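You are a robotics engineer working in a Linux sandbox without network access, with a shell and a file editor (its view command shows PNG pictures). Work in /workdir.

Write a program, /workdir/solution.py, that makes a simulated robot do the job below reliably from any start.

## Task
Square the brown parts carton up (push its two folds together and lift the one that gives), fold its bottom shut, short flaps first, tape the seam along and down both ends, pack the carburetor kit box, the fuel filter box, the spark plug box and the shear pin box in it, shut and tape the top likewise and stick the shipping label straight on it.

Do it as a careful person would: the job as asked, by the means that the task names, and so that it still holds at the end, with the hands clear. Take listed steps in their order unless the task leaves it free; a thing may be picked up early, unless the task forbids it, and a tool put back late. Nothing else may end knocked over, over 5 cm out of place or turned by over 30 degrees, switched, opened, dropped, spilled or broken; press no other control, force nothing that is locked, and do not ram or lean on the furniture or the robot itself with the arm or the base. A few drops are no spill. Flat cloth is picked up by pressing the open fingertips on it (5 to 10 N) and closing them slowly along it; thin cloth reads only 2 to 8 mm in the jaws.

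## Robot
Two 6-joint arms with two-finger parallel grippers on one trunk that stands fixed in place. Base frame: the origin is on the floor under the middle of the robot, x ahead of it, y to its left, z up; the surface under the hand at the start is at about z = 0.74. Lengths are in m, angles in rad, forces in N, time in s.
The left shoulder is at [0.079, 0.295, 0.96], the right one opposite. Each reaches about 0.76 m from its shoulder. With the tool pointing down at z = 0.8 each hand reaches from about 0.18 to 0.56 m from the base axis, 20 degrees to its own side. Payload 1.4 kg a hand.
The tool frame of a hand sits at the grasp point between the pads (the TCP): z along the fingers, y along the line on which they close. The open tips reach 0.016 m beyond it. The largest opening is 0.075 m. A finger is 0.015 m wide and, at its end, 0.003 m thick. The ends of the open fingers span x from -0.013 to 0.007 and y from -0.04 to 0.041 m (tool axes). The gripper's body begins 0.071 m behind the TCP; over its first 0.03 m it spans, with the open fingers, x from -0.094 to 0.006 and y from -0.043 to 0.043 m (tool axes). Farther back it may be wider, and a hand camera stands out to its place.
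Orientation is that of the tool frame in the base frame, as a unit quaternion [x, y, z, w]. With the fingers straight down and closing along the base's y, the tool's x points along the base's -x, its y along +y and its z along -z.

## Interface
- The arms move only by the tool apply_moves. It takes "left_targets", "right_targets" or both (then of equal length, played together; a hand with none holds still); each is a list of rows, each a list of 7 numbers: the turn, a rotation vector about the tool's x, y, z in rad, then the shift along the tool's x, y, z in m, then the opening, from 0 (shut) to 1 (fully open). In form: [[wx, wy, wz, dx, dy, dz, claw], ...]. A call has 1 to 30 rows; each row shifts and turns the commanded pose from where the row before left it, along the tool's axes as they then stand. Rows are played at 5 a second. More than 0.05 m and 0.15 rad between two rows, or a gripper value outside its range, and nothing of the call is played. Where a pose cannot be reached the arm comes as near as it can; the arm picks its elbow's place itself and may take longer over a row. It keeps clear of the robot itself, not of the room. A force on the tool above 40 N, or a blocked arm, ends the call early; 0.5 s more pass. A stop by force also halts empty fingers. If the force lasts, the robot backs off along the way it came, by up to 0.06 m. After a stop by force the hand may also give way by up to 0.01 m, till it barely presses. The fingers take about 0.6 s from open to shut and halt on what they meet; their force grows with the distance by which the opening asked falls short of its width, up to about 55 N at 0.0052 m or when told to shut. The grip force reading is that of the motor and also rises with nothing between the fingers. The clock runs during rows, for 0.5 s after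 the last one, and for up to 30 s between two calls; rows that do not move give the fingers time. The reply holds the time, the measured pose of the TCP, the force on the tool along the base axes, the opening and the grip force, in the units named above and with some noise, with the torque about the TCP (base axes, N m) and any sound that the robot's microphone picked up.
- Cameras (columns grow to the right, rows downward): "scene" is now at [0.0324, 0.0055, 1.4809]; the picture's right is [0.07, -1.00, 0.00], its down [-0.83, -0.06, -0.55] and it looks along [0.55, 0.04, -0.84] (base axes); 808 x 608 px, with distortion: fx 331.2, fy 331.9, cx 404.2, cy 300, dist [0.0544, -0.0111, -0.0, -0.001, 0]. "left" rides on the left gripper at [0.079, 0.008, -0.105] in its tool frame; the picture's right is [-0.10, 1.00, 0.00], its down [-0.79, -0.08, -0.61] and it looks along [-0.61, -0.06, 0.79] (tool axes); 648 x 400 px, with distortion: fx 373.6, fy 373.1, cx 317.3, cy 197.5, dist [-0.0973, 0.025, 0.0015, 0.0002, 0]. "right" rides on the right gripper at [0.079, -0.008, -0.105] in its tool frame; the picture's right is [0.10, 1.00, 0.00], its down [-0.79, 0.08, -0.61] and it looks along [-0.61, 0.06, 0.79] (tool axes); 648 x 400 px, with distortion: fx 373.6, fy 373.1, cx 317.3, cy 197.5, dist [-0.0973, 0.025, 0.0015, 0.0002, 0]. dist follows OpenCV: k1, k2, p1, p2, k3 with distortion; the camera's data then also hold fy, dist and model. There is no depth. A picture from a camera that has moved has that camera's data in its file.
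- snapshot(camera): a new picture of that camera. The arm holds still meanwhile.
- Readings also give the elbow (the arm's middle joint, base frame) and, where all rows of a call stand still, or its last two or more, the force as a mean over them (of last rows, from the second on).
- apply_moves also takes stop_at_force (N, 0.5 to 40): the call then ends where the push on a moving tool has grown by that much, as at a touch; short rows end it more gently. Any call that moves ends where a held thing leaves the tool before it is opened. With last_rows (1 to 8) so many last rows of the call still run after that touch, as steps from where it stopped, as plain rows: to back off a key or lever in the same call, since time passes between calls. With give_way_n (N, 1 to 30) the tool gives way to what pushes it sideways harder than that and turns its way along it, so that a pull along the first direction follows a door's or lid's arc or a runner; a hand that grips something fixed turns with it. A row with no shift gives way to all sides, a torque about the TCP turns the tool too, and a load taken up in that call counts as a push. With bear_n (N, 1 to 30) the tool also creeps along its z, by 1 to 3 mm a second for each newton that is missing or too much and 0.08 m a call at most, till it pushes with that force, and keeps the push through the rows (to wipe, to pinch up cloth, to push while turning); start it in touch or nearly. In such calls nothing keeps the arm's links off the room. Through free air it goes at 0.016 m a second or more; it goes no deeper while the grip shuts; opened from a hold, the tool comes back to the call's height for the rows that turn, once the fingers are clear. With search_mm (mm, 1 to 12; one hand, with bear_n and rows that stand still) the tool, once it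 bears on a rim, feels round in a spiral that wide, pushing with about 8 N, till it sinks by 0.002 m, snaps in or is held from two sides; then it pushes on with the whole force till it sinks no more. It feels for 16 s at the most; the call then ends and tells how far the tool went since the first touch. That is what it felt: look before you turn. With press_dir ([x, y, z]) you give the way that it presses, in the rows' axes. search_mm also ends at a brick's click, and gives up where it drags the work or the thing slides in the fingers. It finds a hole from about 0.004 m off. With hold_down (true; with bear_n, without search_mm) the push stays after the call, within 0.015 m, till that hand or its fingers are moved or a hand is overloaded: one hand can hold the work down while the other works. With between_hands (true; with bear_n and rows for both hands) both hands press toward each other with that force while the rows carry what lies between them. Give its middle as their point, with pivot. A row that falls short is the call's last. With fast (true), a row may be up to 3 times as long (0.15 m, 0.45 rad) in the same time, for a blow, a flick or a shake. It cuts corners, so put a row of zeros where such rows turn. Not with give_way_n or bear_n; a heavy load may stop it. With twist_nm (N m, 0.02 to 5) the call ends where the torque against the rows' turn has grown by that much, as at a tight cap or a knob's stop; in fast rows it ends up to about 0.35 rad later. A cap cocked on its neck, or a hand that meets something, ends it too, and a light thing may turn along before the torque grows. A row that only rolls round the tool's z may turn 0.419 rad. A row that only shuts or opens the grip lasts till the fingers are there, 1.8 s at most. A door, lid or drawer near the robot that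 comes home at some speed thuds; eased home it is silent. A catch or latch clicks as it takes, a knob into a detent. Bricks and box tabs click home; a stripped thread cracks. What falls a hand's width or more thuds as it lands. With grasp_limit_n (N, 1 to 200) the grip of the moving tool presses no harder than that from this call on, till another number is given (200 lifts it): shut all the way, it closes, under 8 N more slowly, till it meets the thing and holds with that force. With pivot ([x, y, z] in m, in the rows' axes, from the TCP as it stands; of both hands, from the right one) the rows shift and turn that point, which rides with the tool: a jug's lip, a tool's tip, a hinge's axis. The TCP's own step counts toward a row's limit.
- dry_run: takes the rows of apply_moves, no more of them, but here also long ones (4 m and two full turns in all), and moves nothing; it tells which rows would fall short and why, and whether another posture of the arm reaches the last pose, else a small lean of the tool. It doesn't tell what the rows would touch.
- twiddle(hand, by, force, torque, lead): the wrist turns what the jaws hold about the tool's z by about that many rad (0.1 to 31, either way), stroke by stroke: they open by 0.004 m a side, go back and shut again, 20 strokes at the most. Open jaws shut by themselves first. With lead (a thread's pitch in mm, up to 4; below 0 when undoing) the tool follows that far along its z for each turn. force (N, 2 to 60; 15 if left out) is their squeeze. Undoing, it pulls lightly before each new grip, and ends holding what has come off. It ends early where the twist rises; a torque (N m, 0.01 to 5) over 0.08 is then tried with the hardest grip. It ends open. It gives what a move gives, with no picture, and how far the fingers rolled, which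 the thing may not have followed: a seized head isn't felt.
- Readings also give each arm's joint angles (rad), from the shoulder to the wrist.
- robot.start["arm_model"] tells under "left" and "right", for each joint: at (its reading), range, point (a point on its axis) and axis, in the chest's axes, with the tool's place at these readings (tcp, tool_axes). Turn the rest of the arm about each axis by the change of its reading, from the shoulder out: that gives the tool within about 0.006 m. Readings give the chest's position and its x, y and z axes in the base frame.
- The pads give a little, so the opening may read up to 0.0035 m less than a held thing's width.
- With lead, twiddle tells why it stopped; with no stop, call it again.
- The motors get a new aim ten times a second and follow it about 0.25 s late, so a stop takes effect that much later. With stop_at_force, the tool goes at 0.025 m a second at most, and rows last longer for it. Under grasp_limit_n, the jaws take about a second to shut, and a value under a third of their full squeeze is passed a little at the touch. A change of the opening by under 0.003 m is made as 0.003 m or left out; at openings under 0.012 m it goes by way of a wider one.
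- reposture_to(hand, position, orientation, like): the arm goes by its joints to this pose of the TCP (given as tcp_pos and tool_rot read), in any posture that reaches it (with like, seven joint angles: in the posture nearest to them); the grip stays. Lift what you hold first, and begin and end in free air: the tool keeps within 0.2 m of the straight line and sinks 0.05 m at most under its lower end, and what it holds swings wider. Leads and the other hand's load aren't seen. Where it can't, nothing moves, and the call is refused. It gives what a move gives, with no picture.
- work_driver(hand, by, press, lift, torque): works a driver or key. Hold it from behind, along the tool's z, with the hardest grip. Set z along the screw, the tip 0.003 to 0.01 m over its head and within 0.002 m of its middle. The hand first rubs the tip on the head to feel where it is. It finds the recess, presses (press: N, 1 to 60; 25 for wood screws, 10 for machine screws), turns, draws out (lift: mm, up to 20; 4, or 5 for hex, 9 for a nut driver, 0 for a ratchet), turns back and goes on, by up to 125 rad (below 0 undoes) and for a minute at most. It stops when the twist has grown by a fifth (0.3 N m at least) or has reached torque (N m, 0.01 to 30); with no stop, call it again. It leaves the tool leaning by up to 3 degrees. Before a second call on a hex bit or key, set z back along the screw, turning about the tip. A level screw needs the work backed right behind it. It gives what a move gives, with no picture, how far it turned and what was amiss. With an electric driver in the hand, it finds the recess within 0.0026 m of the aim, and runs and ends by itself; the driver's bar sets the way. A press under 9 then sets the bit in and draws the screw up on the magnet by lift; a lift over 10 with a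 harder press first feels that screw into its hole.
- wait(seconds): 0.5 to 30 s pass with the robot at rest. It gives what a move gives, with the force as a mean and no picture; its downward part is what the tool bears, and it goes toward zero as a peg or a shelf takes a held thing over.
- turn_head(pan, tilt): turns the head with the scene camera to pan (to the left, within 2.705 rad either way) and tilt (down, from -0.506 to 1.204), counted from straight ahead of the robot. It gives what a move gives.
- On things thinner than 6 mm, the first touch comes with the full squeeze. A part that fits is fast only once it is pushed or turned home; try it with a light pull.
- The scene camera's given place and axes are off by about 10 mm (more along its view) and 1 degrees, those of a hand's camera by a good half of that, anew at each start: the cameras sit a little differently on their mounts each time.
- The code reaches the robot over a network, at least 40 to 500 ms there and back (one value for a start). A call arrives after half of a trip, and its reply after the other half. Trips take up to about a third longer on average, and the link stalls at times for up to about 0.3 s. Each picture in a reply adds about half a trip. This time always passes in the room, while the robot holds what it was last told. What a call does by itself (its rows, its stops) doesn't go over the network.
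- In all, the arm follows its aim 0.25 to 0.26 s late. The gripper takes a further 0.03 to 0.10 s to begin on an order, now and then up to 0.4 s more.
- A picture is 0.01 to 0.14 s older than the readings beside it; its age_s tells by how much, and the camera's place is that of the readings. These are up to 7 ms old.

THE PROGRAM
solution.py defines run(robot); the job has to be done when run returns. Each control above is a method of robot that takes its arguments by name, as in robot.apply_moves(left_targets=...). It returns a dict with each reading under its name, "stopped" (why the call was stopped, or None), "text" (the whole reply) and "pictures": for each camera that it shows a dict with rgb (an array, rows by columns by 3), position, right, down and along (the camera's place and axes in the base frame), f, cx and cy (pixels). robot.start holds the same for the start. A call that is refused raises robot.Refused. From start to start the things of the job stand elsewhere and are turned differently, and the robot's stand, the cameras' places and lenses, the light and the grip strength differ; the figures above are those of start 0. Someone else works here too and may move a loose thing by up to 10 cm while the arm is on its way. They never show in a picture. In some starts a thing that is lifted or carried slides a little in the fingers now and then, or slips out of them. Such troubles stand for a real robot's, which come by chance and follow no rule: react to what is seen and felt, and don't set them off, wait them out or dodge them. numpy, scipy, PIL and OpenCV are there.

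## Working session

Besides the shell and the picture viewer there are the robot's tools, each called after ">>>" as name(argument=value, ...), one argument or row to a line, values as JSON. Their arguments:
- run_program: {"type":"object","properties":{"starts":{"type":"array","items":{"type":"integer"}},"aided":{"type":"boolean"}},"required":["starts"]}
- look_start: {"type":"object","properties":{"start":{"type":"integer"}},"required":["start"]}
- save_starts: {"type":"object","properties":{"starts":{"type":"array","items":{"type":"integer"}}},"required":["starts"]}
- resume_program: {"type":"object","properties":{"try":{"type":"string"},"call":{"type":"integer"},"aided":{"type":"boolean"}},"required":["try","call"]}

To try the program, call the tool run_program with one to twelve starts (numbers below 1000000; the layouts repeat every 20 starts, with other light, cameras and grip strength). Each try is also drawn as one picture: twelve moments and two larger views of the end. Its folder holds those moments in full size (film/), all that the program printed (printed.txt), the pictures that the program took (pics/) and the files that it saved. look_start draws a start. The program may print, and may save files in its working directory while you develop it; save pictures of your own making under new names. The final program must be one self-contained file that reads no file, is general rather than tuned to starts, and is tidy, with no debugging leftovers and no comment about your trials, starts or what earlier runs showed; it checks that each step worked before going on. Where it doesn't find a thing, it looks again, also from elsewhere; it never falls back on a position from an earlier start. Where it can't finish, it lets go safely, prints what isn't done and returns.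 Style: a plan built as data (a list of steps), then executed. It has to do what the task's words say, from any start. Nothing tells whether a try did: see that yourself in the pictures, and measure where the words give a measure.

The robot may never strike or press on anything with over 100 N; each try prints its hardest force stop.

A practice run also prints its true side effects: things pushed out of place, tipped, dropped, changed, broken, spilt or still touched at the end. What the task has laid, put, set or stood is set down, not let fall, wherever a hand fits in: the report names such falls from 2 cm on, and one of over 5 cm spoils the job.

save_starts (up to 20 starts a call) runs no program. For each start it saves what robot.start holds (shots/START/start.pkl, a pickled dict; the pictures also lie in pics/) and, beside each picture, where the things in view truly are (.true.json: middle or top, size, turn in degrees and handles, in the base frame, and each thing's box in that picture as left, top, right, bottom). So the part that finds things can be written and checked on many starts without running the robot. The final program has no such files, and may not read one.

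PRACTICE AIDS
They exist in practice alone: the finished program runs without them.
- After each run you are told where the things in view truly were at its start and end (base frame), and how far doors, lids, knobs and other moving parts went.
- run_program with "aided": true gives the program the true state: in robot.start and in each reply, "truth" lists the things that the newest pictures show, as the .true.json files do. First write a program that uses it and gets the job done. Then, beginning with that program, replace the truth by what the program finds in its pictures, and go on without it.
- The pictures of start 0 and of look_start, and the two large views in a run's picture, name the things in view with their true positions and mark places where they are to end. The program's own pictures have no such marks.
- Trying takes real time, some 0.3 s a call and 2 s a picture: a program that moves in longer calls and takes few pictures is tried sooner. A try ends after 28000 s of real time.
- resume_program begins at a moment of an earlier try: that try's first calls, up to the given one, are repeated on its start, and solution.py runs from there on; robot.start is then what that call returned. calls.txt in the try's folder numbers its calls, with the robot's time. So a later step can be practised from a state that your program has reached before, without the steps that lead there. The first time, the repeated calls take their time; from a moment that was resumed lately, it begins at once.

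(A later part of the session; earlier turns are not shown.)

>>> run_program(
  starts=[119,120,121,122,123,124,125,126,127,128,129,130],
)

```text
start 119: the program ran to its end; ended at 1316 s after 759 calls; force stops 1, the hardest at 40 N; side effects: none; picture: runs/117_start119/film.png
truly, at the start (base frame, m): carburetor kit box middle [0.542, 0.295, 0.757], turned -149.0 degrees; brown parts carton inside top [0.322, 0.036, 0.818], turned -112.0 degrees; fuel filter box middle [0.574, 0.125, 0.761], turned 122.0 degrees; spark plug box middle [0.4, 0.248, 0.753], turned 15.0 degrees; shear pin box middle [0.31, 0.384, 0.755], turned -123.0 degrees; shipping label middle [0.589, -0.34, 0.815], turned -80.0 degrees; brown parts carton back bottom flap middle [0.225, -0.086, 0.751], turned to 0.0 degrees (shut 90.0, open 0.0); brown parts carton back wall middle [0.309, -0.121, 0.751], turned to 178.0 degrees (shut 90.0, open 0.0); brown parts carton front bottom flap middle [0.281, 0.053, 0.742], turned to 0.0 degrees (shut 90.0, open 0.0); brown parts carton back top flap middle [0.394, -0.155, 0.751], turned to 0.0 degrees (shut 90.0, open 0.0); brown parts carton left bottom flap middle [0.295, 0.079, 0.748], turned to 0.0 degrees (shut 90.0, open 0.0); brown parts carton left wall middle [0.377, 0.046, 0.748], turned to 2.0 degrees (shut 90.0, open 0.0); brown parts carton front top flap middle [0.45, -0.016, 0.742], turned to 0.0 degrees (shut 90.0, open 0.0); brown parts carton left top flap middle [0.458, 0.014, 0.748], turned to 0.0 degrees (shut 90.0, open 0.0); red tape gun middle [0.365, -0.438, 0.769], turned 2.0 degrees
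truly, at the end (base frame, m): brown parts carton middle [0.435, 0.114, 0.795], turned 9.0 degrees; shear pin box middle [0.493, 0.083, 0.762], turned -170.0 degrees; shipping label middle [0.452, 0.069, 0.85], turned -81.0 degrees; red tape gun middle [0.361, -0.434, 0.769], turned 3.0 degrees
truly, parts that move: brown parts carton back bottom flap turns from 90 (shut) to 0 (open) degrees: 0 at the start, -74.2 to 90.4 on the way, 90 at the end; brown parts carton back wall turns from 90 (shut) to 0 (open) degrees: 178 at the start, 45 to 178 on the way, 92.6 at the end; brown parts carton front bottom flap turns from 90 (shut) to 0 (open) degrees: 0 at the start, -4.7 to 90.3 on the way, 90 at the end; brown parts carton back top flap turns from 90 (shut) to 0 (open) degrees: 0 at the start, -1.1 to 90.3 on the way, 90.2 at the end; brown parts carton left bottom flap turns from 90 (shut) to 0 (open) degrees: 0 at the start, 0 to 152.9 on the way, 89.8 at the end; brown parts carton left wall turns from 90 (shut) to 0 (open) degrees: 2 at the start, 2 to 135 on the way, 87.4 at the end; brown parts carton front top flap turns from 90 (shut) to 0 (open) degrees: 0 at the start, -1 to 90.3 on the way, 90.2 at the end; brown parts carton left top flap turns from 90 (shut) to 0 (open) degrees: 0 at the start, -64.3 to 135.3 on the way, 89.9 at the end
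Trying to move the boxes out of the way: the fuel filter box is not where it was.
The carton is packed, taped and labelled.

start 120: the program ran to its end; ended at 1270 s after 751 calls; force stops 0; side effects: none; picture: runs/117_start120/film.png
truly, at the start (base frame, m): brown parts carton middle [0.413, 0.027, 0.742], turned -75.0 degrees; carburetor kit box middle [0.301, 0.264, 0.757], turned 61.0 degrees; brown parts carton inside top [0.368, 0.015, 0.818], turned -75.0 degrees; fuel filter box middle [0.413, 0.206, 0.761], turned 171.0 degrees; spark plug box middle [0.573, 0.145, 0.753], turned 87.0 degrees; shear pin box middle [0.355, 0.4, 0.755], turned 145.0 degrees; shipping label middle [0.621, -0.263, 0.815], turned -75.0 degrees; brown parts carton back bottom flap middle [0.364, -0.142, 0.751], turned to 0.0 degrees (shut 90.0, open 0.0); brown parts carton front bottom flap middle [0.325, 0.003, 0.742], turned to 0.0 degrees (shut 90.0, open 0.0); brown parts carton left bottom flap middle [0.321, 0.033, 0.748], turned to 0.0 degrees (shut 90.0, open 0.0); brown parts carton back wall middle [0.452, -0.118, 0.751], turned to 178.0 degrees (shut 90.0, open 0.0); brown parts carton left wall middle [0.406, 0.056, 0.748], turned to 2.0 degrees (shut 90.0, open 0.0); brown parts carton back top flap middle [0.541, -0.094, 0.751], turned to 0.0 degrees (shut 90.0, open 0.0); brown parts carton front top flap middle [0.502, 0.05, 0.742], turned to 0.0 degrees (shut 90.0, open 0.0); brown parts carton left top flap middle [0.49, 0.079, 0.748], turned to 0.0 degrees (shut 90.0, open 0.0); red tape gun middle [0.379, -0.373, 0.769], turned -5.0 degrees
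truly, at the end (base frame, m): brown parts carton middle [0.432, 0.118, 0.795], turned 9.0 degrees; shear pin box middle [0.489, 0.085, 0.762], turned -170.0 degrees; shipping label middle [0.438, 0.078, 0.85], turned -80.0 degrees; red tape gun middle [0.379, -0.37, 0.769], turned -5.0 degrees
truly, parts that move: brown parts carton back bottom flap turns from 90 (shut) to 0 (open) degrees: 0 at the start, -74.7 to 90.3 on the way, 90 at the end; brown parts carton front bottom flap turns from 90 (shut) to 0 (open) degrees: 0 at the start, -1.5 to 90.3 on the way, 90 at the end; brown parts carton left bottom flap turns from 90 (shut) to 0 (open) degrees: 0 at the start, 0 to 149.3 on the way, 89.8 at the end; brown parts carton back wall turns from 90 (shut) to 0 (open) degrees: 178 at the start, 45 to 178 on the way, 92.3 at the end; brown parts carton left wall turns from 90 (shut) to 0 (open) degrees: 2 at the start, 2 to 135 on the way, 87.7 at the end; brown parts carton back top flap turns from 90 (shut) to 0 (open) degrees: 0 at the start, -2.4 to 90.3 on the way, 90.2 at the end; brown parts carton front top flap turns from 90 (shut) to 0 (open) degrees: 0 at the start, 0 to 90.3 on the way, 90.3 at the end; brown parts carton left top flap turns from 90 (shut) to 0 (open) degrees: 0 at the start, -62.8 to 135.3 on the way, 90 at the end
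Trying to take the tape gun for the top: the tape gun has turned in the fingers.
The carton is packed, taped and labelled.

start 121: the program ran to its end; ended at 1250 s after 717 calls; force stops 0; side effects: none; picture: runs/117_start121/film.png
truly, at the start (base frame, m): brown parts carton middle [0.48, 0.015, 0.742], turned -90.0 degrees; carburetor kit box middle [0.596, 0.358, 0.757], turned -162.0 degrees; brown parts carton inside top [0.433, 0.015, 0.818], turned -90.0 degrees; fuel filter box middle [0.438, 0.406, 0.761], turned -26.0 degrees; spark plug box middle [0.59, 0.214, 0.753], turned -137.0 degrees; shear pin box middle [0.374, 0.302, 0.755], turned -178.0 degrees; shipping label middle [0.65, -0.305, 0.815], turned -90.0 degrees; brown parts carton back bottom flap middle [0.389, -0.135, 0.751], turned to 0.0 degrees (shut 90.0, open 0.0); brown parts carton front bottom flap middle [0.389, 0.015, 0.742], turned to 0.0 degrees (shut 90.0, open 0.0); brown parts carton left bottom flap middle [0.393, 0.045, 0.748], turned to 0.0 degrees (shut 90.0, open 0.0); brown parts carton back wall middle [0.48, -0.135, 0.751], turned to 178.0 degrees (shut 90.0, open 0.0); brown parts carton left wall middle [0.48, 0.045, 0.748], turned to 2.0 degrees (shut 90.0, open 0.0); brown parts carton back top flap middle [0.571, -0.135, 0.751], turned to 0.0 degrees (shut 90.0, open 0.0); brown parts carton front top flap middle [0.571, 0.015, 0.742], turned to 0.0 degrees (shut 90.0, open 0.0); brown parts carton left top flap middle [0.567, 0.045, 0.748], turned to 0.0 degrees (shut 90.0, open 0.0)
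truly, at the end (base frame, m): brown parts carton middle [0.431, 0.123, 0.795], turned 9.0 degrees; brown parts carton inside top [0.442, 0.047, 0.748], turned 9.0 degrees; shear pin box middle [0.491, 0.089, 0.762], turned -173.0 degrees; shipping label middle [0.444, 0.079, 0.85], turned -82.0 degrees; red tape gun middle [0.48, -0.442, 0.769], turned 2.0 degrees
truly, parts that move: brown parts carton back bottom flap turns from 90 (shut) to 0 (open) degrees: 0 at the start, -66.5 to 90.3 on the way, 90 at the end; brown parts carton front bottom flap turns from 90 (shut) to 0 (open) degrees: 0 at the start, 0 to 90.3 on the way, 90 at the end; brown parts carton left bottom flap turns from 90 (shut) to 0 (open) degrees: 0 at the start, -0.6 to 147.5 on the way, 89.8 at the end; brown parts carton back wall turns from 90 (shut) to 0 (open) degrees: 178 at the start, 45 to 178 on the way, 92.5 at the end; brown parts carton left wall turns from 90 (shut) to 0 (open) degrees: 2 at the start, 2 to 135 on the way, 87.5 at the end; brown parts carton back top flap turns from 90 (shut) to 0 (open) degrees: 0 at the start, -1.3 to 90.3 on the way, 90.2 at the end; brown parts carton front top flap turns from 90 (shut) to 0 (open) degrees: 0 at the start, -1 to 90.3 on the way, 90.3 at the end; brown parts carton left top flap turns from 90 (shut) to 0 (open) degrees: 0 at the start, -69 to 135.3 on the way, 89.9 at the end
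The carton is packed, taped and labelled.

start 122: the program ran to its end; ended at 1301 s after 741 calls; force stops 0; side effects: none; picture: runs/117_start122/film.png
truly, at the start (base frame, m): brown parts carton middle [0.359, -0.049, 0.742], turned -71.0 degrees; carburetor kit box middle [0.316, 0.298, 0.757], turned 180.0 degrees; brown parts carton inside top [0.315, -0.064, 0.818], turned -71.0 degrees; fuel filter box middle [0.542, 0.258, 0.761], turned -8.0 degrees; spark plug box middle [0.3, 0.145, 0.753], turned -114.0 degrees; shear pin box middle [0.535, 0.149, 0.755], turned -52.0 degrees; shipping label middle [0.666, -0.315, 0.815], turned -95.0 degrees; brown parts carton front bottom flap middle [0.273, -0.078, 0.742], turned to 0.0 degrees (shut 90.0, open 0.0); brown parts carton left bottom flap middle [0.267, -0.049, 0.748], turned to 0.0 degrees (shut 90.0, open 0.0); brown parts carton back bottom flap middle [0.322, -0.22, 0.751], turned to 0.0 degrees (shut 90.0, open 0.0); brown parts carton left wall middle [0.349, -0.02, 0.748], turned to 2.0 degrees (shut 90.0, open 0.0); brown parts carton back wall middle [0.408, -0.19, 0.751], turned to 178.0 degrees (shut 90.0, open 0.0); brown parts carton front top flap middle [0.446, -0.019, 0.742], turned to 0.0 degrees (shut 90.0, open 0.0); brown parts carton left top flap middle [0.432, 0.008, 0.748], turned to 0.0 degrees (shut 90.0, open 0.0); brown parts carton back top flap middle [0.495, -0.16, 0.751], turned to 0.0 degrees (shut 90.0, open 0.0); red tape gun middle [0.433, -0.41, 0.769], turned -2.0 degrees
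truly, at the end (base frame, m): brown parts carton middle [0.432, 0.119, 0.795], turned 8.0 degrees; shear pin box middle [0.497, 0.085, 0.762], turned 9.0 degrees; shipping label middle [0.446, 0.076, 0.85], turned -84.0 degrees; red tape gun middle [0.432, -0.41, 0.769], turned -4.0 degrees
truly, parts that move: brown parts carton front bottom flap turns from 90 (shut) to 0 (open) degrees: 0 at the start, 0 to 90.3 on the way, 90 at the end; brown parts carton left bottom flap turns from 90 (shut) to 0 (open) degrees: 0 at the start, 0 to 148.1 on the way, 89.8 at the end; brown parts carton back bottom flap turns from 90 (shut) to 0 (open) degrees: 0 at the start, -79.3 to 90.3 on the way, 90 at the end; brown parts carton left wall turns from 90 (shut) to 0 (open) degrees: 2 at the start, 2 to 135 on the way, 87.4 at the end; brown parts carton back wall turns from 90 (shut) to 0 (open) degrees: 178 at the start, 45 to 178 on the way, 92.6 at the end; brown parts carton front top flap turns from 90 (shut) to 0 (open) degrees: 0 at the start, 0 to 90.3 on the way, 90.3 at the end; brown parts carton left top flap turns from 90 (shut) to 0 (open) degrees: 0 at the start, -76.6 to 135.3 on the way, 89.9 at the end; brown parts carton back top flap turns from 90 (shut) to 0 (open) degrees: 0 at the start, -2 to 90.3 on the way, 90.2 at the end
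The carton is packed, taped and labelled.

start 123: the program ran to its end; ended at 1452 s after 768 calls; force stops 0; side effects: none; picture: runs/117_start123/film.png
truly, at the start (base frame, m): brown parts carton middle [0.38, 0.039, 0.742], turned -104.0 degrees; carburetor kit box middle [0.379, 0.309, 0.757], turned 57.0 degrees; brown parts carton inside top [0.335, 0.051, 0.818], turned -104.0 degrees; fuel filter box middle [0.516, 0.23, 0.761], turned -168.0 degrees; spark plug box middle [0.216, 0.236, 0.753], turned -124.0 degrees; shear pin box middle [0.267, 0.447, 0.755], turned 1.0 degrees; shipping label middle [0.514, -0.214, 0.815], turned -105.0 degrees; brown parts carton back bottom flap middle [0.255, -0.084, 0.751], turned to 0.0 degrees (shut 90.0, open 0.0); brown parts carton back wall middle [0.343, -0.106, 0.751], turned to 178.0 degrees (shut 90.0, open 0.0); brown parts carton front bottom flap middle [0.292, 0.062, 0.742], turned to 0.0 degrees (shut 90.0, open 0.0); brown parts carton left bottom flap middle [0.303, 0.09, 0.748], turned to 0.0 degrees (shut 90.0, open 0.0); brown parts carton left wall middle [0.388, 0.068, 0.748], turned to 2.0 degrees (shut 90.0, open 0.0); brown parts carton back top flap middle [0.432, -0.129, 0.751], turned to 0.0 degrees (shut 90.0, open 0.0); brown parts carton front top flap middle [0.469, 0.016, 0.742], turned to 0.0 degrees (shut 90.0, open 0.0); brown parts carton left top flap middle [0.472, 0.047, 0.748], turned to 0.0 degrees (shut 90.0, open 0.0); label feeder middle [0.539, -0.221, 0.777], turned -105.0 degrees
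truly, at the end (base frame, m): brown parts carton middle [0.426, 0.171, 0.795], turned 11.0 degrees; brown parts carton inside top [0.44, 0.096, 0.748], turned 11.0 degrees; shear pin box middle [0.484, 0.138, 0.762], turned 12.0 degrees; shipping label middle [0.437, 0.129, 0.85], turned -79.0 degrees; red tape gun middle [0.352, -0.395, 0.769], turned -4.0 degrees
truly, parts that move: brown parts carton back bottom flap turns from 90 (shut) to 0 (open) degrees: 0 at the start, -81.4 to 90.3 on the way, 90 at the end; brown parts carton back wall turns from 90 (shut) to 0 (open) degrees: 178 at the start, 45 to 178 on the way, 92.2 at the end; brown parts carton front bottom flap turns from 90 (shut) to 0 (open) degrees: 0 at the start, 0 to 90.3 on the way, 90 at the end; brown parts carton left bottom flap turns from 90 (shut) to 0 (open) degrees: 0 at the start, 0 to 153.8 on the way, 89.8 at the end; brown parts carton left wall turns from 90 (shut) to 0 (open) degrees: 2 at the start, 2 to 135 on the way, 87.8 at the end; brown parts carton back top flap turns from 90 (shut) to 0 (open) degrees: 0 at the start, -0.2 to 90.3 on the way, 90.2 at the end; brown parts carton front top flap turns from 90 (shut) to 0 (open) degrees: 0 at the start, 0 to 90.3 on the way, 90.3 at the end; brown parts carton left top flap turns from 90 (shut) to 0 (open) degrees: 0 at the start, -65.9 to 135.3 on the way, 89.9 at the end
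The carton is packed, taped and labelled.

start 124: the program ran to its end; ended at 793 s after 400 calls; force stops 0; side effects: none; picture: runs/117_start124/film.png
truly, at the start (base frame, m): brown parts carton middle [0.486, 0.032, 0.742], turned -103.0 degrees; carburetor kit box middle [0.486, 0.302, 0.757], turned 117.0 degrees; brown parts carton inside top [0.44, 0.043, 0.818], turned -103.0 degrees; fuel filter box middle [0.503, 0.441, 0.761], turned -79.0 degrees; spark plug box middle [0.37, 0.311, 0.753], turned -159.0 degrees; shear pin box middle [0.416, 0.464, 0.755], turned 71.0 degrees; brown parts carton back bottom flap middle [0.363, -0.092, 0.751], turned to 0.0 degrees (shut 90.0, open 0.0); brown parts carton front bottom flap middle [0.397, 0.053, 0.742], turned to 0.0 degrees (shut 90.0, open 0.0); brown parts carton back wall middle [0.452, -0.113, 0.751], turned to 178.0 degrees (shut 90.0, open 0.0); brown parts carton left bottom flap middle [0.408, 0.082, 0.748], turned to 0.0 degrees (shut 90.0, open 0.0); brown parts carton left wall middle [0.493, 0.062, 0.748], turned to 2.0 degrees (shut 90.0, open 0.0); brown parts carton back top flap middle [0.54, -0.134, 0.751], turned to 0.0 degrees (shut 90.0, open 0.0); brown parts carton front top flap middle [0.575, 0.012, 0.742], turned to 0.0 degrees (shut 90.0, open 0.0); brown parts carton left top flap middle [0.578, 0.042, 0.748], turned to 0.0 degrees (shut 90.0, open 0.0); red tape gun middle [0.424, -0.353, 0.769], turned 1.0 degrees
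truly, at the end (base frame, m): brown parts carton middle [0.455, 0.03, 0.795], turned -30.0 degrees; carburetor kit box middle [0.486, 0.302, 0.757], turned 117.0 degrees; brown parts carton inside top [0.416, -0.036, 0.748], turned -30.0 degrees; fuel filter box middle [0.503, 0.441, 0.761], turned -79.0 degrees; spark plug box middle [0.37, 0.311, 0.753], turned -159.0 degrees; shear pin box middle [0.416, 0.464, 0.755], turned 71.0 degrees; shipping label middle [0.674, -0.242, 0.815], turned -92.0 degrees; red tape gun middle [0.448, -0.406, 0.769], turned -89.0 degrees; brown parts carton back top flap middle [0.382, -0.105, 0.886], turned to 1.4 degrees (shut 90.0, open 0.0)
truly, parts that move: brown parts carton back bottom flap turns from 90 (shut) to 0 (open) degrees: 0 at the start, -83.1 to 90.3 on the way, 90.2 at the end; brown parts carton front bottom flap turns from 90 (shut) to 0 (open) degrees: 0 at the start, 0 to 90.3 on the way, 90.2 at the end; brown parts carton back wall turns from 90 (shut) to 0 (open) degrees: 178 at the start, 45 to 178 on the way, 92.2 at the end; brown parts carton left bottom flap turns from 90 (shut) to 0 (open) degrees: 0 at the start, 0 to 150 on the way, 89.9 at the end; brown parts carton left wall turns from 90 (shut) to 0 (open) degrees: 2 at the start, 2 to 135 on the way, 87.8 at the end; brown parts carton back top flap turns from 90 (shut) to 0 (open) degrees: 0 at the start, -1.1 to 3.9 on the way, 1.4 at the end; brown parts carton front top flap turns from 90 (shut) to 0 (open) degrees: 0 at the start, -0.4 to 4.4 on the way, 1.4 at the end; brown parts carton left top flap turns from 90 (shut) to 0 (open) degrees: 0 at the start, -79.8 to 4.8 on the way, -45.1 at the end
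Trying to raise a flap of the flat carton: the fingertip has slipped off the flap.
Trying to pack the carburetor kit box: the carburetor kit box is not where it was.
Trying to pack the carburetor kit box: the carburetor kit box is not where it was.
Trying to pack the carburetor kit box: the carburetor kit box is not where it was.
Trying to pack the carburetor kit box: the carburetor kit box is not where it was.
Trying to pack the carburetor kit box: the carburetor kit box is not where it was.
Not done: pack the carburetor kit box; pack the fuel filter box; pack the spark plug box; pack the shear pin box; fold the short top flaps; fold the long top flaps; turn the tape gun round for the top; take the tape gun for the top; tape the top; lay the tape gun down; check the top tape; put the tape gun back; turn the carton for the label; take the label; lay the label on the carton; press the label on.

start 125: the program ran to its end; ended at 1227 s after 719 calls; force stops 0; side effects: none; picture: runs/117_start125/film.png
truly, at the start (base frame, m): brown parts carton middle [0.43, -0.035, 0.742], turned -90.0 degrees; carburetor kit box middle [0.529, 0.322, 0.757], turned -129.0 degrees; brown parts carton inside top [0.383, -0.035, 0.818], turned -90.0 degrees; fuel filter box middle [0.48, 0.202, 0.761], turned 113.0 degrees; spark plug box middle [0.34, 0.181, 0.753], turned -32.0 degrees; shear pin box middle [0.321, 0.377, 0.755], turned -175.0 degrees; shipping label middle [0.6, -0.355, 0.815], turned -90.0 degrees; brown parts carton left bottom flap middle [0.343, -0.005, 0.748], turned to 0.0 degrees (shut 90.0, open 0.0); brown parts carton front bottom flap middle [0.339, -0.035, 0.742], turned to 0.0 degrees (shut 90.0, open 0.0); brown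 parts carton back bottom flap middle [0.339, -0.185, 0.751], turned to 0.0 degrees (shut 90.0, open 0.0); brown parts carton left wall middle [0.43, -0.005, 0.748], turned to 2.0 degrees (shut 90.0, open 0.0); brown parts carton back wall middle [0.43, -0.185, 0.751], turned to 178.0 degrees (shut 90.0, open 0.0); brown parts carton left top flap middle [0.517, -0.005, 0.748], turned to 0.0 degrees (shut 90.0, open 0.0); brown parts carton front top flap middle [0.521, -0.035, 0.742], turned to 0.0 degrees (shut 90.0, open 0.0); brown parts carton back top flap middle [0.521, -0.185, 0.751], turned to 0.0 degrees (shut 90.0, open 0.0)
truly, at the end (base frame, m): brown parts carton middle [0.428, 0.116, 0.795], turned 11.0 degrees; shear pin box middle [0.491, 0.084, 0.762], turned -169.0 degrees; shipping label middle [0.444, 0.075, 0.85], turned -78.0 degrees; red tape gun middle [0.438, -0.493, 0.769], turned 2.0 degrees
truly, parts that move: brown parts carton left bottom flap turns from 90 (shut) to 0 (open) degrees: 0 at the start, 0 to 149 on the way, 89.8 at the end; brown parts carton front bottom flap turns from 90 (shut) to 0 (open) degrees: 0 at the start, -1.5 to 90.3 on the way, 90 at the end; brown parts carton back bottom flap turns from 90 (shut) to 0 (open) degrees: 0 at the start, -80.3 to 90.3 on the way, 90 at the end; brown parts carton left wall turns from 90 (shut) to 0 (open) degrees: 2 at the start, 2 to 135 on the way, 87.6 at the end; brown parts carton back wall turns from 90 (shut) to 0 (open) degrees: 178 at the start, 45 to 178 on the way, 92.4 at the end; brown parts carton left top flap turns from 90 (shut) to 0 (open) degrees: 0 at the start, -72.8 to 135.3 on the way, 89.9 at the end; brown parts carton front top flap turns from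 90 (shut) to 0 (open) degrees: 0 at the start, 0 to 90.3 on the way, 90.2 at the end; brown parts carton back top flap turns from 90 (shut) to 0 (open) degrees: 0 at the start, -1.1 to 90.3 on the way, 90.2 at the end
The carton is packed, taped and labelled.

start 126: the program ran to its end; ended at 1667 s after 934 calls; force stops 0; side effects: none; picture: runs/117_start126/film.png
truly, at the start (base frame, m): carburetor kit box middle [0.629, 0.15, 0.757], turned 6.0 degrees; brown parts carton inside top [0.249, -0.147, 0.818], turned -104.0 degrees; fuel filter box middle [0.513, 0.075, 0.761], turned -151.0 degrees; spark plug box middle [0.345, 0.072, 0.753], turned -134.0 degrees; shear pin box middle [0.519, 0.231, 0.755], turned -135.0 degrees; shipping label middle [0.223, -0.471, 0.815], turned -147.0 degrees; brown parts carton front top flap middle [0.384, -0.181, 0.742], turned to 0.0 degrees (shut 90.0, open 0.0); brown parts carton left top flap middle [0.387, -0.151, 0.748], turned to 0.0 degrees (shut 90.0, open 0.0); brown parts carton left wall middle [0.302, -0.129, 0.748], turned to 2.0 degrees (shut 90.0, open 0.0); brown parts carton back top flap middle [0.348, -0.326, 0.751], turned to 0.0 degrees (shut 90.0, open 0.0); brown parts carton back wall middle [0.259, -0.304, 0.751], turned to 178.0 degrees (shut 90.0, open 0.0); brown parts carton left bottom flap middle [0.218, -0.108, 0.748], turned to 0.0 degrees (shut 90.0, open 0.0); brown parts carton front bottom flap middle [0.207, -0.137, 0.742], turned to 0.0 degrees (shut 90.0, open 0.0); brown parts carton back bottom flap middle [0.17, -0.282, 0.751], turned to 0.0 degrees (shut 90.0, open 0.0); label feeder middle [0.238, -0.493, 0.777], turned -147.0 degrees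; carton leaflet middle [0.614, -0.409, 0.873], turned -137.0 degrees
truly, at the end (base frame, m): brown parts carton middle [0.425, 0.089, 0.795], turned 11.0 degrees; brown parts carton inside top [0.439, 0.013, 0.748], turned 11.0 degrees; shear pin box middle [0.482, 0.052, 0.762], turned -170.0 degrees; shipping label middle [0.435, 0.044, 0.85], turned -78.0 degrees; label feeder middle [0.238, -0.493, 0.777], turned -147.0 degrees; red tape gun middle [0.064, -0.595, 0.769], turned -38.0 degrees; carton leaflet middle [0.614, -0.409, 0.873], turned -137.0 degrees
truly, parts that move: brown parts carton front top flap turns from 90 (shut) to 0 (open) degrees: 0 at the start, -0.5 to 90.3 on the way, 90.3 at the end; brown parts carton left top flap turns from 90 (shut) to 0 (open) degrees: 0 at the start, -69.1 to 135.3 on the way, 90 at the end; brown parts carton left wall turns from 90 (shut) to 0 (open) degrees: 2 at the start, 2 to 135 on the way, 87.6 at the end; brown parts carton back top flap turns from 90 (shut) to 0 (open) degrees: 0 at the start, -1.7 to 90.3 on the way, 90.2 at the end; brown parts carton back wall turns from 90 (shut) to 0 (open) degrees: 178 at the start, 45 to 178 on the way, 92.4 at the end; brown parts carton left bottom flap turns from 90 (shut) to 0 (open) degrees: 0 at the start, 0 to 151.8 on the way, 89.8 at the end; brown parts carton front bottom flap turns from 90 (shut) to 0 (open) degrees: 0 at the start, -0.6 to 90.3 on the way, 90 at the end; brown parts carton back bottom flap turns from 90 (shut) to 0 (open) degrees: 0 at the start, -79.1 to 90.3 on the way, 90.2 at the end
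Trying to move the boxes out of the way: the shear pin box is not where it was.
Trying to pack the carburetor kit box: a move ended early (stopped in row 6 (left hand): the held thing left the tool; the commanded pose is now the measured one).
The carton is packed, taped and labelled.

start 127: the program ran to its end; ended at 1384 s after 748 calls; force stops 0; side effects: none; picture: runs/117_start127/film.png
truly, at the start (base frame, m): brown parts carton middle [0.458, -0.125, 0.742], turned -104.0 degrees; carburetor kit box middle [0.542, 0.147, 0.757], turned -168.0 degrees; brown parts carton inside top [0.413, -0.114, 0.818], turned -104.0 degrees; fuel filter box middle [0.665, -0.044, 0.761], turned -176.0 degrees; spark plug box middle [0.385, 0.133, 0.753], turned -159.0 degrees; shear pin box middle [0.52, 0.288, 0.755], turned 14.0 degrees; shipping label middle [0.706, -0.412, 0.815], turned -69.0 degrees; brown parts carton back bottom flap middle [0.334, -0.248, 0.751], turned to 0.0 degrees (shut 90.0, open 0.0); brown parts carton front bottom flap middle [0.37, -0.103, 0.742], turned to 0.0 degrees (shut 90.0, open 0.0); brown parts carton left bottom flap middle [0.381, -0.075, 0.748], turned to 0.0 degrees (shut 90.0, open 0.0); brown parts carton back wall middle [0.422, -0.27, 0.751], turned to 178.0 degrees (shut 90.0, open 0.0); brown parts carton left wall middle [0.466, -0.096, 0.748], turned to 2.0 degrees (shut 90.0, open 0.0); brown parts carton back top flap middle [0.511, -0.293, 0.751], turned to 0.0 degrees (shut 90.0, open 0.0); brown parts carton front top flap middle [0.547, -0.147, 0.742], turned to 0.0 degrees (shut 90.0, open 0.0); brown parts carton left top flap middle [0.551, -0.117, 0.748], turned to 0.0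 degrees (shut 90.0, open 0.0)
truly, at the end (base frame, m): brown parts carton middle [0.428, 0.118, 0.795], turned 11.0 degrees; shear pin box middle [0.49, 0.084, 0.762], turned 14.0 degrees; shipping label middle [0.44, 0.076, 0.85], turned -78.0 degrees; red tape gun middle [0.538, -0.569, 0.769], turned 3.0 degrees
truly, parts that move: brown parts carton back bottom flap turns from 90 (shut) to 0 (open) degrees: 0 at the start, -76.8 to 90.3 on the way, 90.2 at the end; brown parts carton front bottom flap turns from 90 (shut) to 0 (open) degrees: 0 at the start, 0 to 90.3 on the way, 90 at the end; brown parts carton left bottom flap turns from 90 (shut) to 0 (open) degrees: 0 at the start, 0 to 150.6 on the way, 89.8 at the end; brown parts carton back wall turns from 90 (shut) to 0 (open) degrees: 178 at the start, 45 to 178 on the way, 92.6 at the end; brown parts carton left wall turns from 90 (shut) to 0 (open) degrees: 2 at the start, 2 to 135 on the way, 87.4 at the end; brown parts carton back top flap turns from 90 (shut) to 0 (open) degrees: 0 at the start, -1 to 90.3 on the way, 90.2 at the end; brown parts carton front top flap turns from 90 (shut) to 0 (open) degrees: 0 at the start, 0 to 90.3 on the way, 90.3 at the end; brown parts carton left top flap turns from 90 (shut) to 0 (open) degrees: 0 at the start, -68.7 to 135.4 on the way, 89.9 at the end
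Trying to move the boxes out of the way: the carburetor kit box is not where it was.
The carton is packed, taped and labelled.

start 128: the program ran to its end; ended at 1172 s after 682 calls; force stops 0; side effects: none; picture: runs/117_start128/film.png
truly, at the start (base frame, m): brown parts carton middle [0.43, 0.015, 0.742], turned -90.0 degrees; carburetor kit box middle [0.516, 0.378, 0.757], turned -5.0 degrees; brown parts carton inside top [0.383, 0.015, 0.818], turned -90.0 degrees; fuel filter box middle [0.53, 0.284, 0.761], turned -42.0 degrees; spark plug box middle [0.313, 0.286, 0.753], turned 172.0 degrees; shear pin box middle [0.327, 0.404, 0.755], turned -26.0 degrees; shipping label middle [0.6, -0.305, 0.815], turned -90.0 degrees; brown parts carton front bottom flap middle [0.339, 0.015, 0.742], turned to 0.0 degrees (shut 90.0, open 0.0); brown parts carton left bottom flap middle [0.343, 0.045, 0.748], turned to 0.0 degrees (shut 90.0, open 0.0); brown parts carton back bottom flap middle [0.339, -0.135, 0.751], turned to 0.0 degrees (shut 90.0, open 0.0); brown parts carton left wall middle [0.43, 0.045, 0.748], turned to 2.0 degrees (shut 90.0, open 0.0); brown parts carton back wall middle [0.43, -0.135, 0.751], turned to 178.0 degrees (shut 90.0, open 0.0); brown parts carton left top flap middle [0.517, 0.045, 0.748], turned to 0.0 degrees (shut 90.0, open 0.0); brown parts carton front top flap middle [0.521, 0.015, 0.742], turned to 0.0 degrees (shut 90.0, open 0.0); brown parts carton back top flap middle [0.521, -0.135, 0.751], turned to 0.0 degrees (shut 90.0, open 0.0)
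truly, at the end (base frame, m): brown parts carton middle [0.439, 0.107, 0.795], turned 11.0 degrees; shear pin box middle [0.495, 0.076, 0.762], turned 14.0 degrees; shipping label middle [0.448, 0.067, 0.85], turned -77.0 degrees; red tape gun middle [0.459, -0.435, 0.769], turned 5.0 degrees
truly, parts that move: brown parts carton front bottom flap turns from 90 (shut) to 0 (open) degrees: 0 at the start, -1.5 to 90.3 on the way, 90 at the end; brown parts carton left bottom flap turns from 90 (shut) to 0 (open) degrees: 0 at the start, 0 to 152.9 on the way, 89.8 at the end; brown parts carton back bottom flap turns from 90 (shut) to 0 (open) degrees: 0 at the start, -72 to 90.3 on the way, 90.2 at the end; brown parts carton left wall turns from 90 (shut) to 0 (open) degrees: 2 at the start, 2 to 135 on the way, 87.7 at the end; brown parts carton back wall turns from 90 (shut) to 0 (open) degrees: 178 at the start, 45 to 178 on the way, 92.3 at the end; brown parts carton left top flap turns from 90 (shut) to 0 (open) degrees: 0 at the start, -79.1 to 135.4 on the way, 89.9 at the end; brown parts carton front top flap turns from 90 (shut) to 0 (open) degrees: 0 at the start, -0.5 to 90.3 on the way, 90.2 at the end; brown parts carton back top flap turns from 90 (shut) to 0 (open) degrees: 0 at the start, -1.6 to 90.3 on the way, 90.2 at the end
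The carton is packed, taped and labelled.

start 129: the program ran to its end; ended at 1516 s after 857 calls; force stops 0; side effects: none; picture: runs/117_start129/film.png
truly, at the start (base frame, m): brown parts carton middle [0.348, -0.061, 0.742], turned -62.0 degrees; carburetor kit box middle [0.454, 0.253, 0.757], turned -48.0 degrees; brown parts carton inside top [0.307, -0.084, 0.818], turned -62.0 degrees; fuel filter box middle [0.443, 0.149, 0.761], turned -173.0 degrees; spark plug box middle [0.263, 0.163, 0.753], turned -167.0 degrees; shear pin box middle [0.296, 0.345, 0.755], turned 51.0 degrees; shipping label middle [0.609, -0.359, 0.815], turned -93.0 degrees; brown parts carton left bottom flap middle [0.257, -0.076, 0.748], turned to 0.0 degrees (shut 90.0, open 0.0); brown parts carton front bottom flap middle [0.268, -0.105, 0.742], turned to 0.0 degrees (shut 90.0, open 0.0); brown parts carton left top flap middle [0.411, 0.007, 0.748], turned to 0.0 degrees (shut 90.0, open 0.0); brown parts carton back bottom flap middle [0.339, -0.237, 0.751], turned to 0.0 degrees (shut 90.0, open 0.0); brown parts carton left wall middle [0.334, -0.035, 0.748], turned to 2.0 degrees (shut 90.0, open 0.0); brown parts carton back wall middle [0.42, -0.193, 0.751], turned to 178.0 degrees (shut 90.0, open 0.0); brown parts carton front top flap middle [0.429, -0.018, 0.742], turned to 0.0 degrees (shut 90.0, open 0.0); brown parts carton back top flap middle [0.5, -0.15, 0.751], turned to 0.0 degrees (shut 90.0, open 0.0); carton leaflet middle [0.726, 0.099, 0.873], turned -103.0 degrees
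truly, at the end (base frame, m): brown parts carton middle [0.417, 0.121, 0.795], turned 13.0 degrees; shear pin box middle [0.473, 0.084, 0.762], turned 13.0 degrees; shipping label middle [0.428, 0.079, 0.85], turned -76.0 degrees; red tape gun middle [0.395, -0.523, 0.769], turned -3.0 degrees
truly, parts that move: brown parts carton left bottom flap turns from 90 (shut) to 0 (open) degrees: 0 at the start, 0 to 152.7 on the way, 89.8 at the end; brown parts carton front bottom flap turns from 90 (shut) to 0 (open) degrees: 0 at the start, -2.2 to 90.3 on the way, 90 at the end; brown parts carton left top flap turns from 90 (shut) to 0 (open) degrees: 0 at the start, -73 to 135.3 on the way, 90 at the end; brown parts carton back bottom flap turns from 90 (shut) to 0 (open) degrees: 0 at the start, -55.1 to 90.3 on the way, 90.1 at the end; brown parts carton left wall turns from 90 (shut) to 0 (open) degrees: 2 at the start, 2 to 135 on the way, 87.4 at the end; brown parts carton back wall turns from 90 (shut) to 0 (open) degrees: 178 at the start, 45 to 178 on the way, 92.6 at the end; brown parts carton front top flap turns from 90 (shut) to 0 (open) degrees: 0 at the start, 0 to 90.3 on the way, 90.3 at the end; brown parts carton back top flap turns from 90 (shut) to 0 (open) degrees: 0 at the start, -2.6 to 90.3 on the way, 90.2 at the end
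Trying to take the tape gun for the bottom: a move ended early (stopped in row 8 (right hand): the held thing left the tool; the commanded pose is now the measured one).
Trying to tape the top: the roller is not on top of the carton.
Trying to take the tape gun for the top: the right hand falls short of its goal.
Trying to take the tape gun for the top: the right hand falls short of its goal.
The carton is packed, taped and labelled.

start 130: the program ran to its end; ended at 1429 s after 739 calls; force stops 1, the hardest at 40 N; side effects: none; picture: runs/117_start130/film.png
truly, at the start (base frame, m): brown parts carton middle [0.272, -0.085, 0.742], turned -78.0 degrees; carburetor kit box middle [0.481, 0.024, 0.757], turned 22.0 degrees; brown parts carton inside top [0.226, -0.094, 0.818], turned -78.0 degrees; fuel filter box middle [0.421, 0.347, 0.761], turned 62.0 degrees; spark plug box middle [0.3, 0.142, 0.753], turned -81.0 degrees; shear pin box middle [0.273, 0.265, 0.755], turned -81.0 degrees; shipping label middle [0.565, -0.389, 0.815], turned -80.0 degrees; brown parts carton back top flap middle [0.392, -0.213, 0.751], turned to 0.0 degrees (shut 90.0, open 0.0); brown parts carton back wall middle [0.303, -0.231, 0.751], turned to 178.0 degrees (shut 90.0, open 0.0); brown parts carton left top flap middle [0.351, -0.037, 0.748], turned to 0.0 degrees (shut 90.0, open 0.0); brown parts carton front top flap middle [0.361, -0.066, 0.742], turned to 0.0 degrees (shut 90.0, open 0.0); brown parts carton back bottom flap middle [0.213, -0.25, 0.751], turned to 0.0 degrees (shut 90.0, open 0.0); brown parts carton left wall middle [0.266, -0.055, 0.748], turned to 2.0 degrees (shut 90.0, open 0.0); brown parts carton front bottom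 flap middle [0.183, -0.104, 0.742], turned to 0.0 degrees (shut 90.0, open 0.0); brown parts carton left bottom flap middle [0.18, -0.073, 0.748], turned to 0.0 degrees (shut 90.0, open 0.0); red tape gun middle [0.328, -0.419, 0.769], turned -6.0 degrees
truly, at the end (base frame, m): brown parts carton middle [0.431, 0.113, 0.795], turned 11.0 degrees; shear pin box middle [0.488, 0.078, 0.762], turned 12.0 degrees; shipping label middle [0.438, 0.071, 0.85], turned -80.0 degrees; red tape gun middle [0.35, -0.426, 0.769], turned -6.0 degrees; label feeder middle [0.591, -0.384, 0.777], turned -80.0 degrees
truly, parts that move: brown parts carton back top flap turns from 90 (shut) to 0 (open) degrees: 0 at the start, -1 to 90.3 on the way, 90.2 at the end; brown parts carton back wall turns from 90 (shut) to 0 (open) degrees: 178 at the start, 45 to 178 on the way, 90.4 at the end; brown parts carton left top flap turns from 90 (shut) to 0 (open) degrees: 0 at the start, -63.1 to 135.3 on the way, 89.9 at the end; brown parts carton front top flap turns from 90 (shut) to 0 (open) degrees: 0 at the start, 0 to 90.3 on the way, 90.2 at the end; brown parts carton back bottom flap turns from 90 (shut) to 0 (open) degrees: 0 at the start, -73.4 to 90.5 on the way, 90 at the end; brown parts carton left wall turns from 90 (shut) to 0 (open) degrees: 2 at the start, 2 to 135 on the way, 89.6 at the end; brown parts carton front bottom flap turns from 90 (shut) to 0 (open) degrees: 0 at the start, 0 to 90.4 on the way, 90.2 at the end; brown parts carton left bottom flap turns from 90 (shut) to 0 (open) degrees: 0 at the start, 0 to 152.7 on the way, 89.9 at the end
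The carton is packed, taped and labelled.
```

```bash
cd /workdir; ls runs/117_start119 runs/117_start119/film; ls runs/117_start124/pics | tail -60 | tr '\n' ' '; cat dev/rawview.py; python3 -c "
import cv2; print(cv2.imread('runs/117_start119/film.png').shape)"
```

```text
runs/117_start119:
calls.txt
film
film.png
pics
printed.txt
solution.py

runs/117_start119/film:
00_0s.png
01_283s.png
02_448s.png
03_644s.png
04_752s.png
05_910s.png
06_974s.png
07_1053s.png
08_1146s.png
09_1222s.png
10_1248s.png
11_1316s.png
257_scene.json 257_scene.png 260_scene.json 260_scene.png 312_scene.json 312_scene.png 313_scene.json 313_scene.png 327_scene.json 327_scene.png 328_scene.json 328_scene.png 329_scene.json 329_scene.png 345_scene.json 345_scene.png 346_scene.json 346_scene.png 347_scene.json 347_scene.png 363_scene.json 363_scene.png 364_scene.json 364_scene.png 377_scene.json 377_scene.png 378_scene.json 378_scene.png 397_scene.json 397_scene.png 398_scene.json 398_scene.png 399_scene.json 399_scene.png 402_left.json 402_left.png 407_scene.json 407_scene.png 408_scene.json 408_scene.png 411_left.json 411_left.png 416_scene.json 416_scene.png 417_scene.json 417_scene.png 420_left.json 420_left.png 425_scene.json 425_scene.png 426_scene.json 426_scene.png 429_left.json 429_left.png 434_scene.json 434_scene.png 435_scene.json 435_scene.png 438_left.json 438_left.png """Views from the pictures of an unaided run"""
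import json,cv2,numpy as np
import harness as H
from core import *
def raw(path):
    d=json.load(open(path+'.json')); d['rgb']=cv2.imread(path+'.png')[...,::-1].copy(); v=View(d)
    if 'scene' not in path: v.side=1 if 'left' in path else -1
    return v
def degrade(v,gain=.7,sigma=1.7,seed=0):
    """darker and grainier than any start seen"""
    r=np.random.default_rng(seed); n=cv2.GaussianBlur(r.normal(size=v.rgb.shape).astype(np.float32),(0,0),.6); n/=n.std()
    v.rgb=np.clip(v.rgb*gain+n*sigma/1.41+r.normal(size=v.rgb.shape[:2]+(1,))*1.5,0,255).round().astype(np.uint8); v.hsv=None; return v
(1000, 1280, 3)
```

View /workdir/runs/117_start129/film.png

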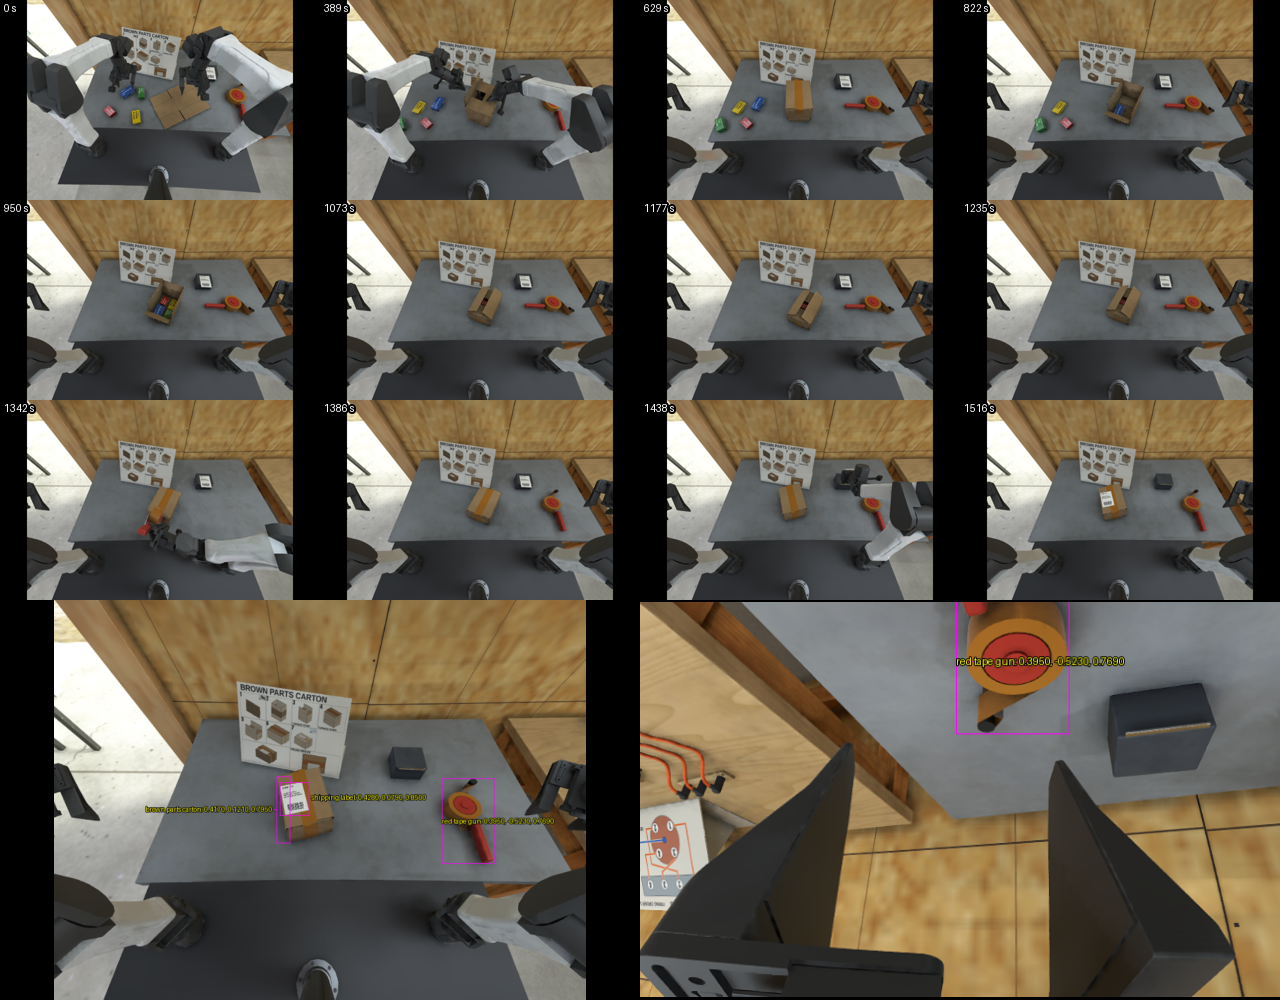

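```bash
cd /workdir; cat > dev/ends.py <<'EOF'
"""montage of the last scene picture of each start of a run -> pics/ends.png"""
import sys,glob,cv2,numpy as np
out=[]
for d in sorted(glob.glob(f'/workdir/runs/{sys.argv[1]}_start*')):
    im=cv2.imread(sorted(glob.glob(d+'/film/*.png'))[-1]); c=im[150:420,150:700].copy(); c=cv2.resize(c,None,fx=.9,fy=.9,interpolation=cv2.INTER_AREA)
    cv2.putText(c,d.split('_')[-1],(3,14),0,.5,(0,255,255),1); out.append(c)
while len(out)%3: out.append(out[0]*0)
cv2.imwrite('/workdir/pics/ends.png',np.vstack([np.hstack(out[i:i+3]) for i in range(0,len(out),3)]))
EOF
python3 dev/ends.py 117; python3 -c "
import cv2,numpy as np
a=cv2.imread('runs/117_start124/pics/399_scene.png')[100:500,80:728]; b=cv2.imread('runs/117_start124/pics/402_left.png')
cv2.imwrite('pics/a.png',np.hstack([a,b]))"
```

```text
(no output)
```

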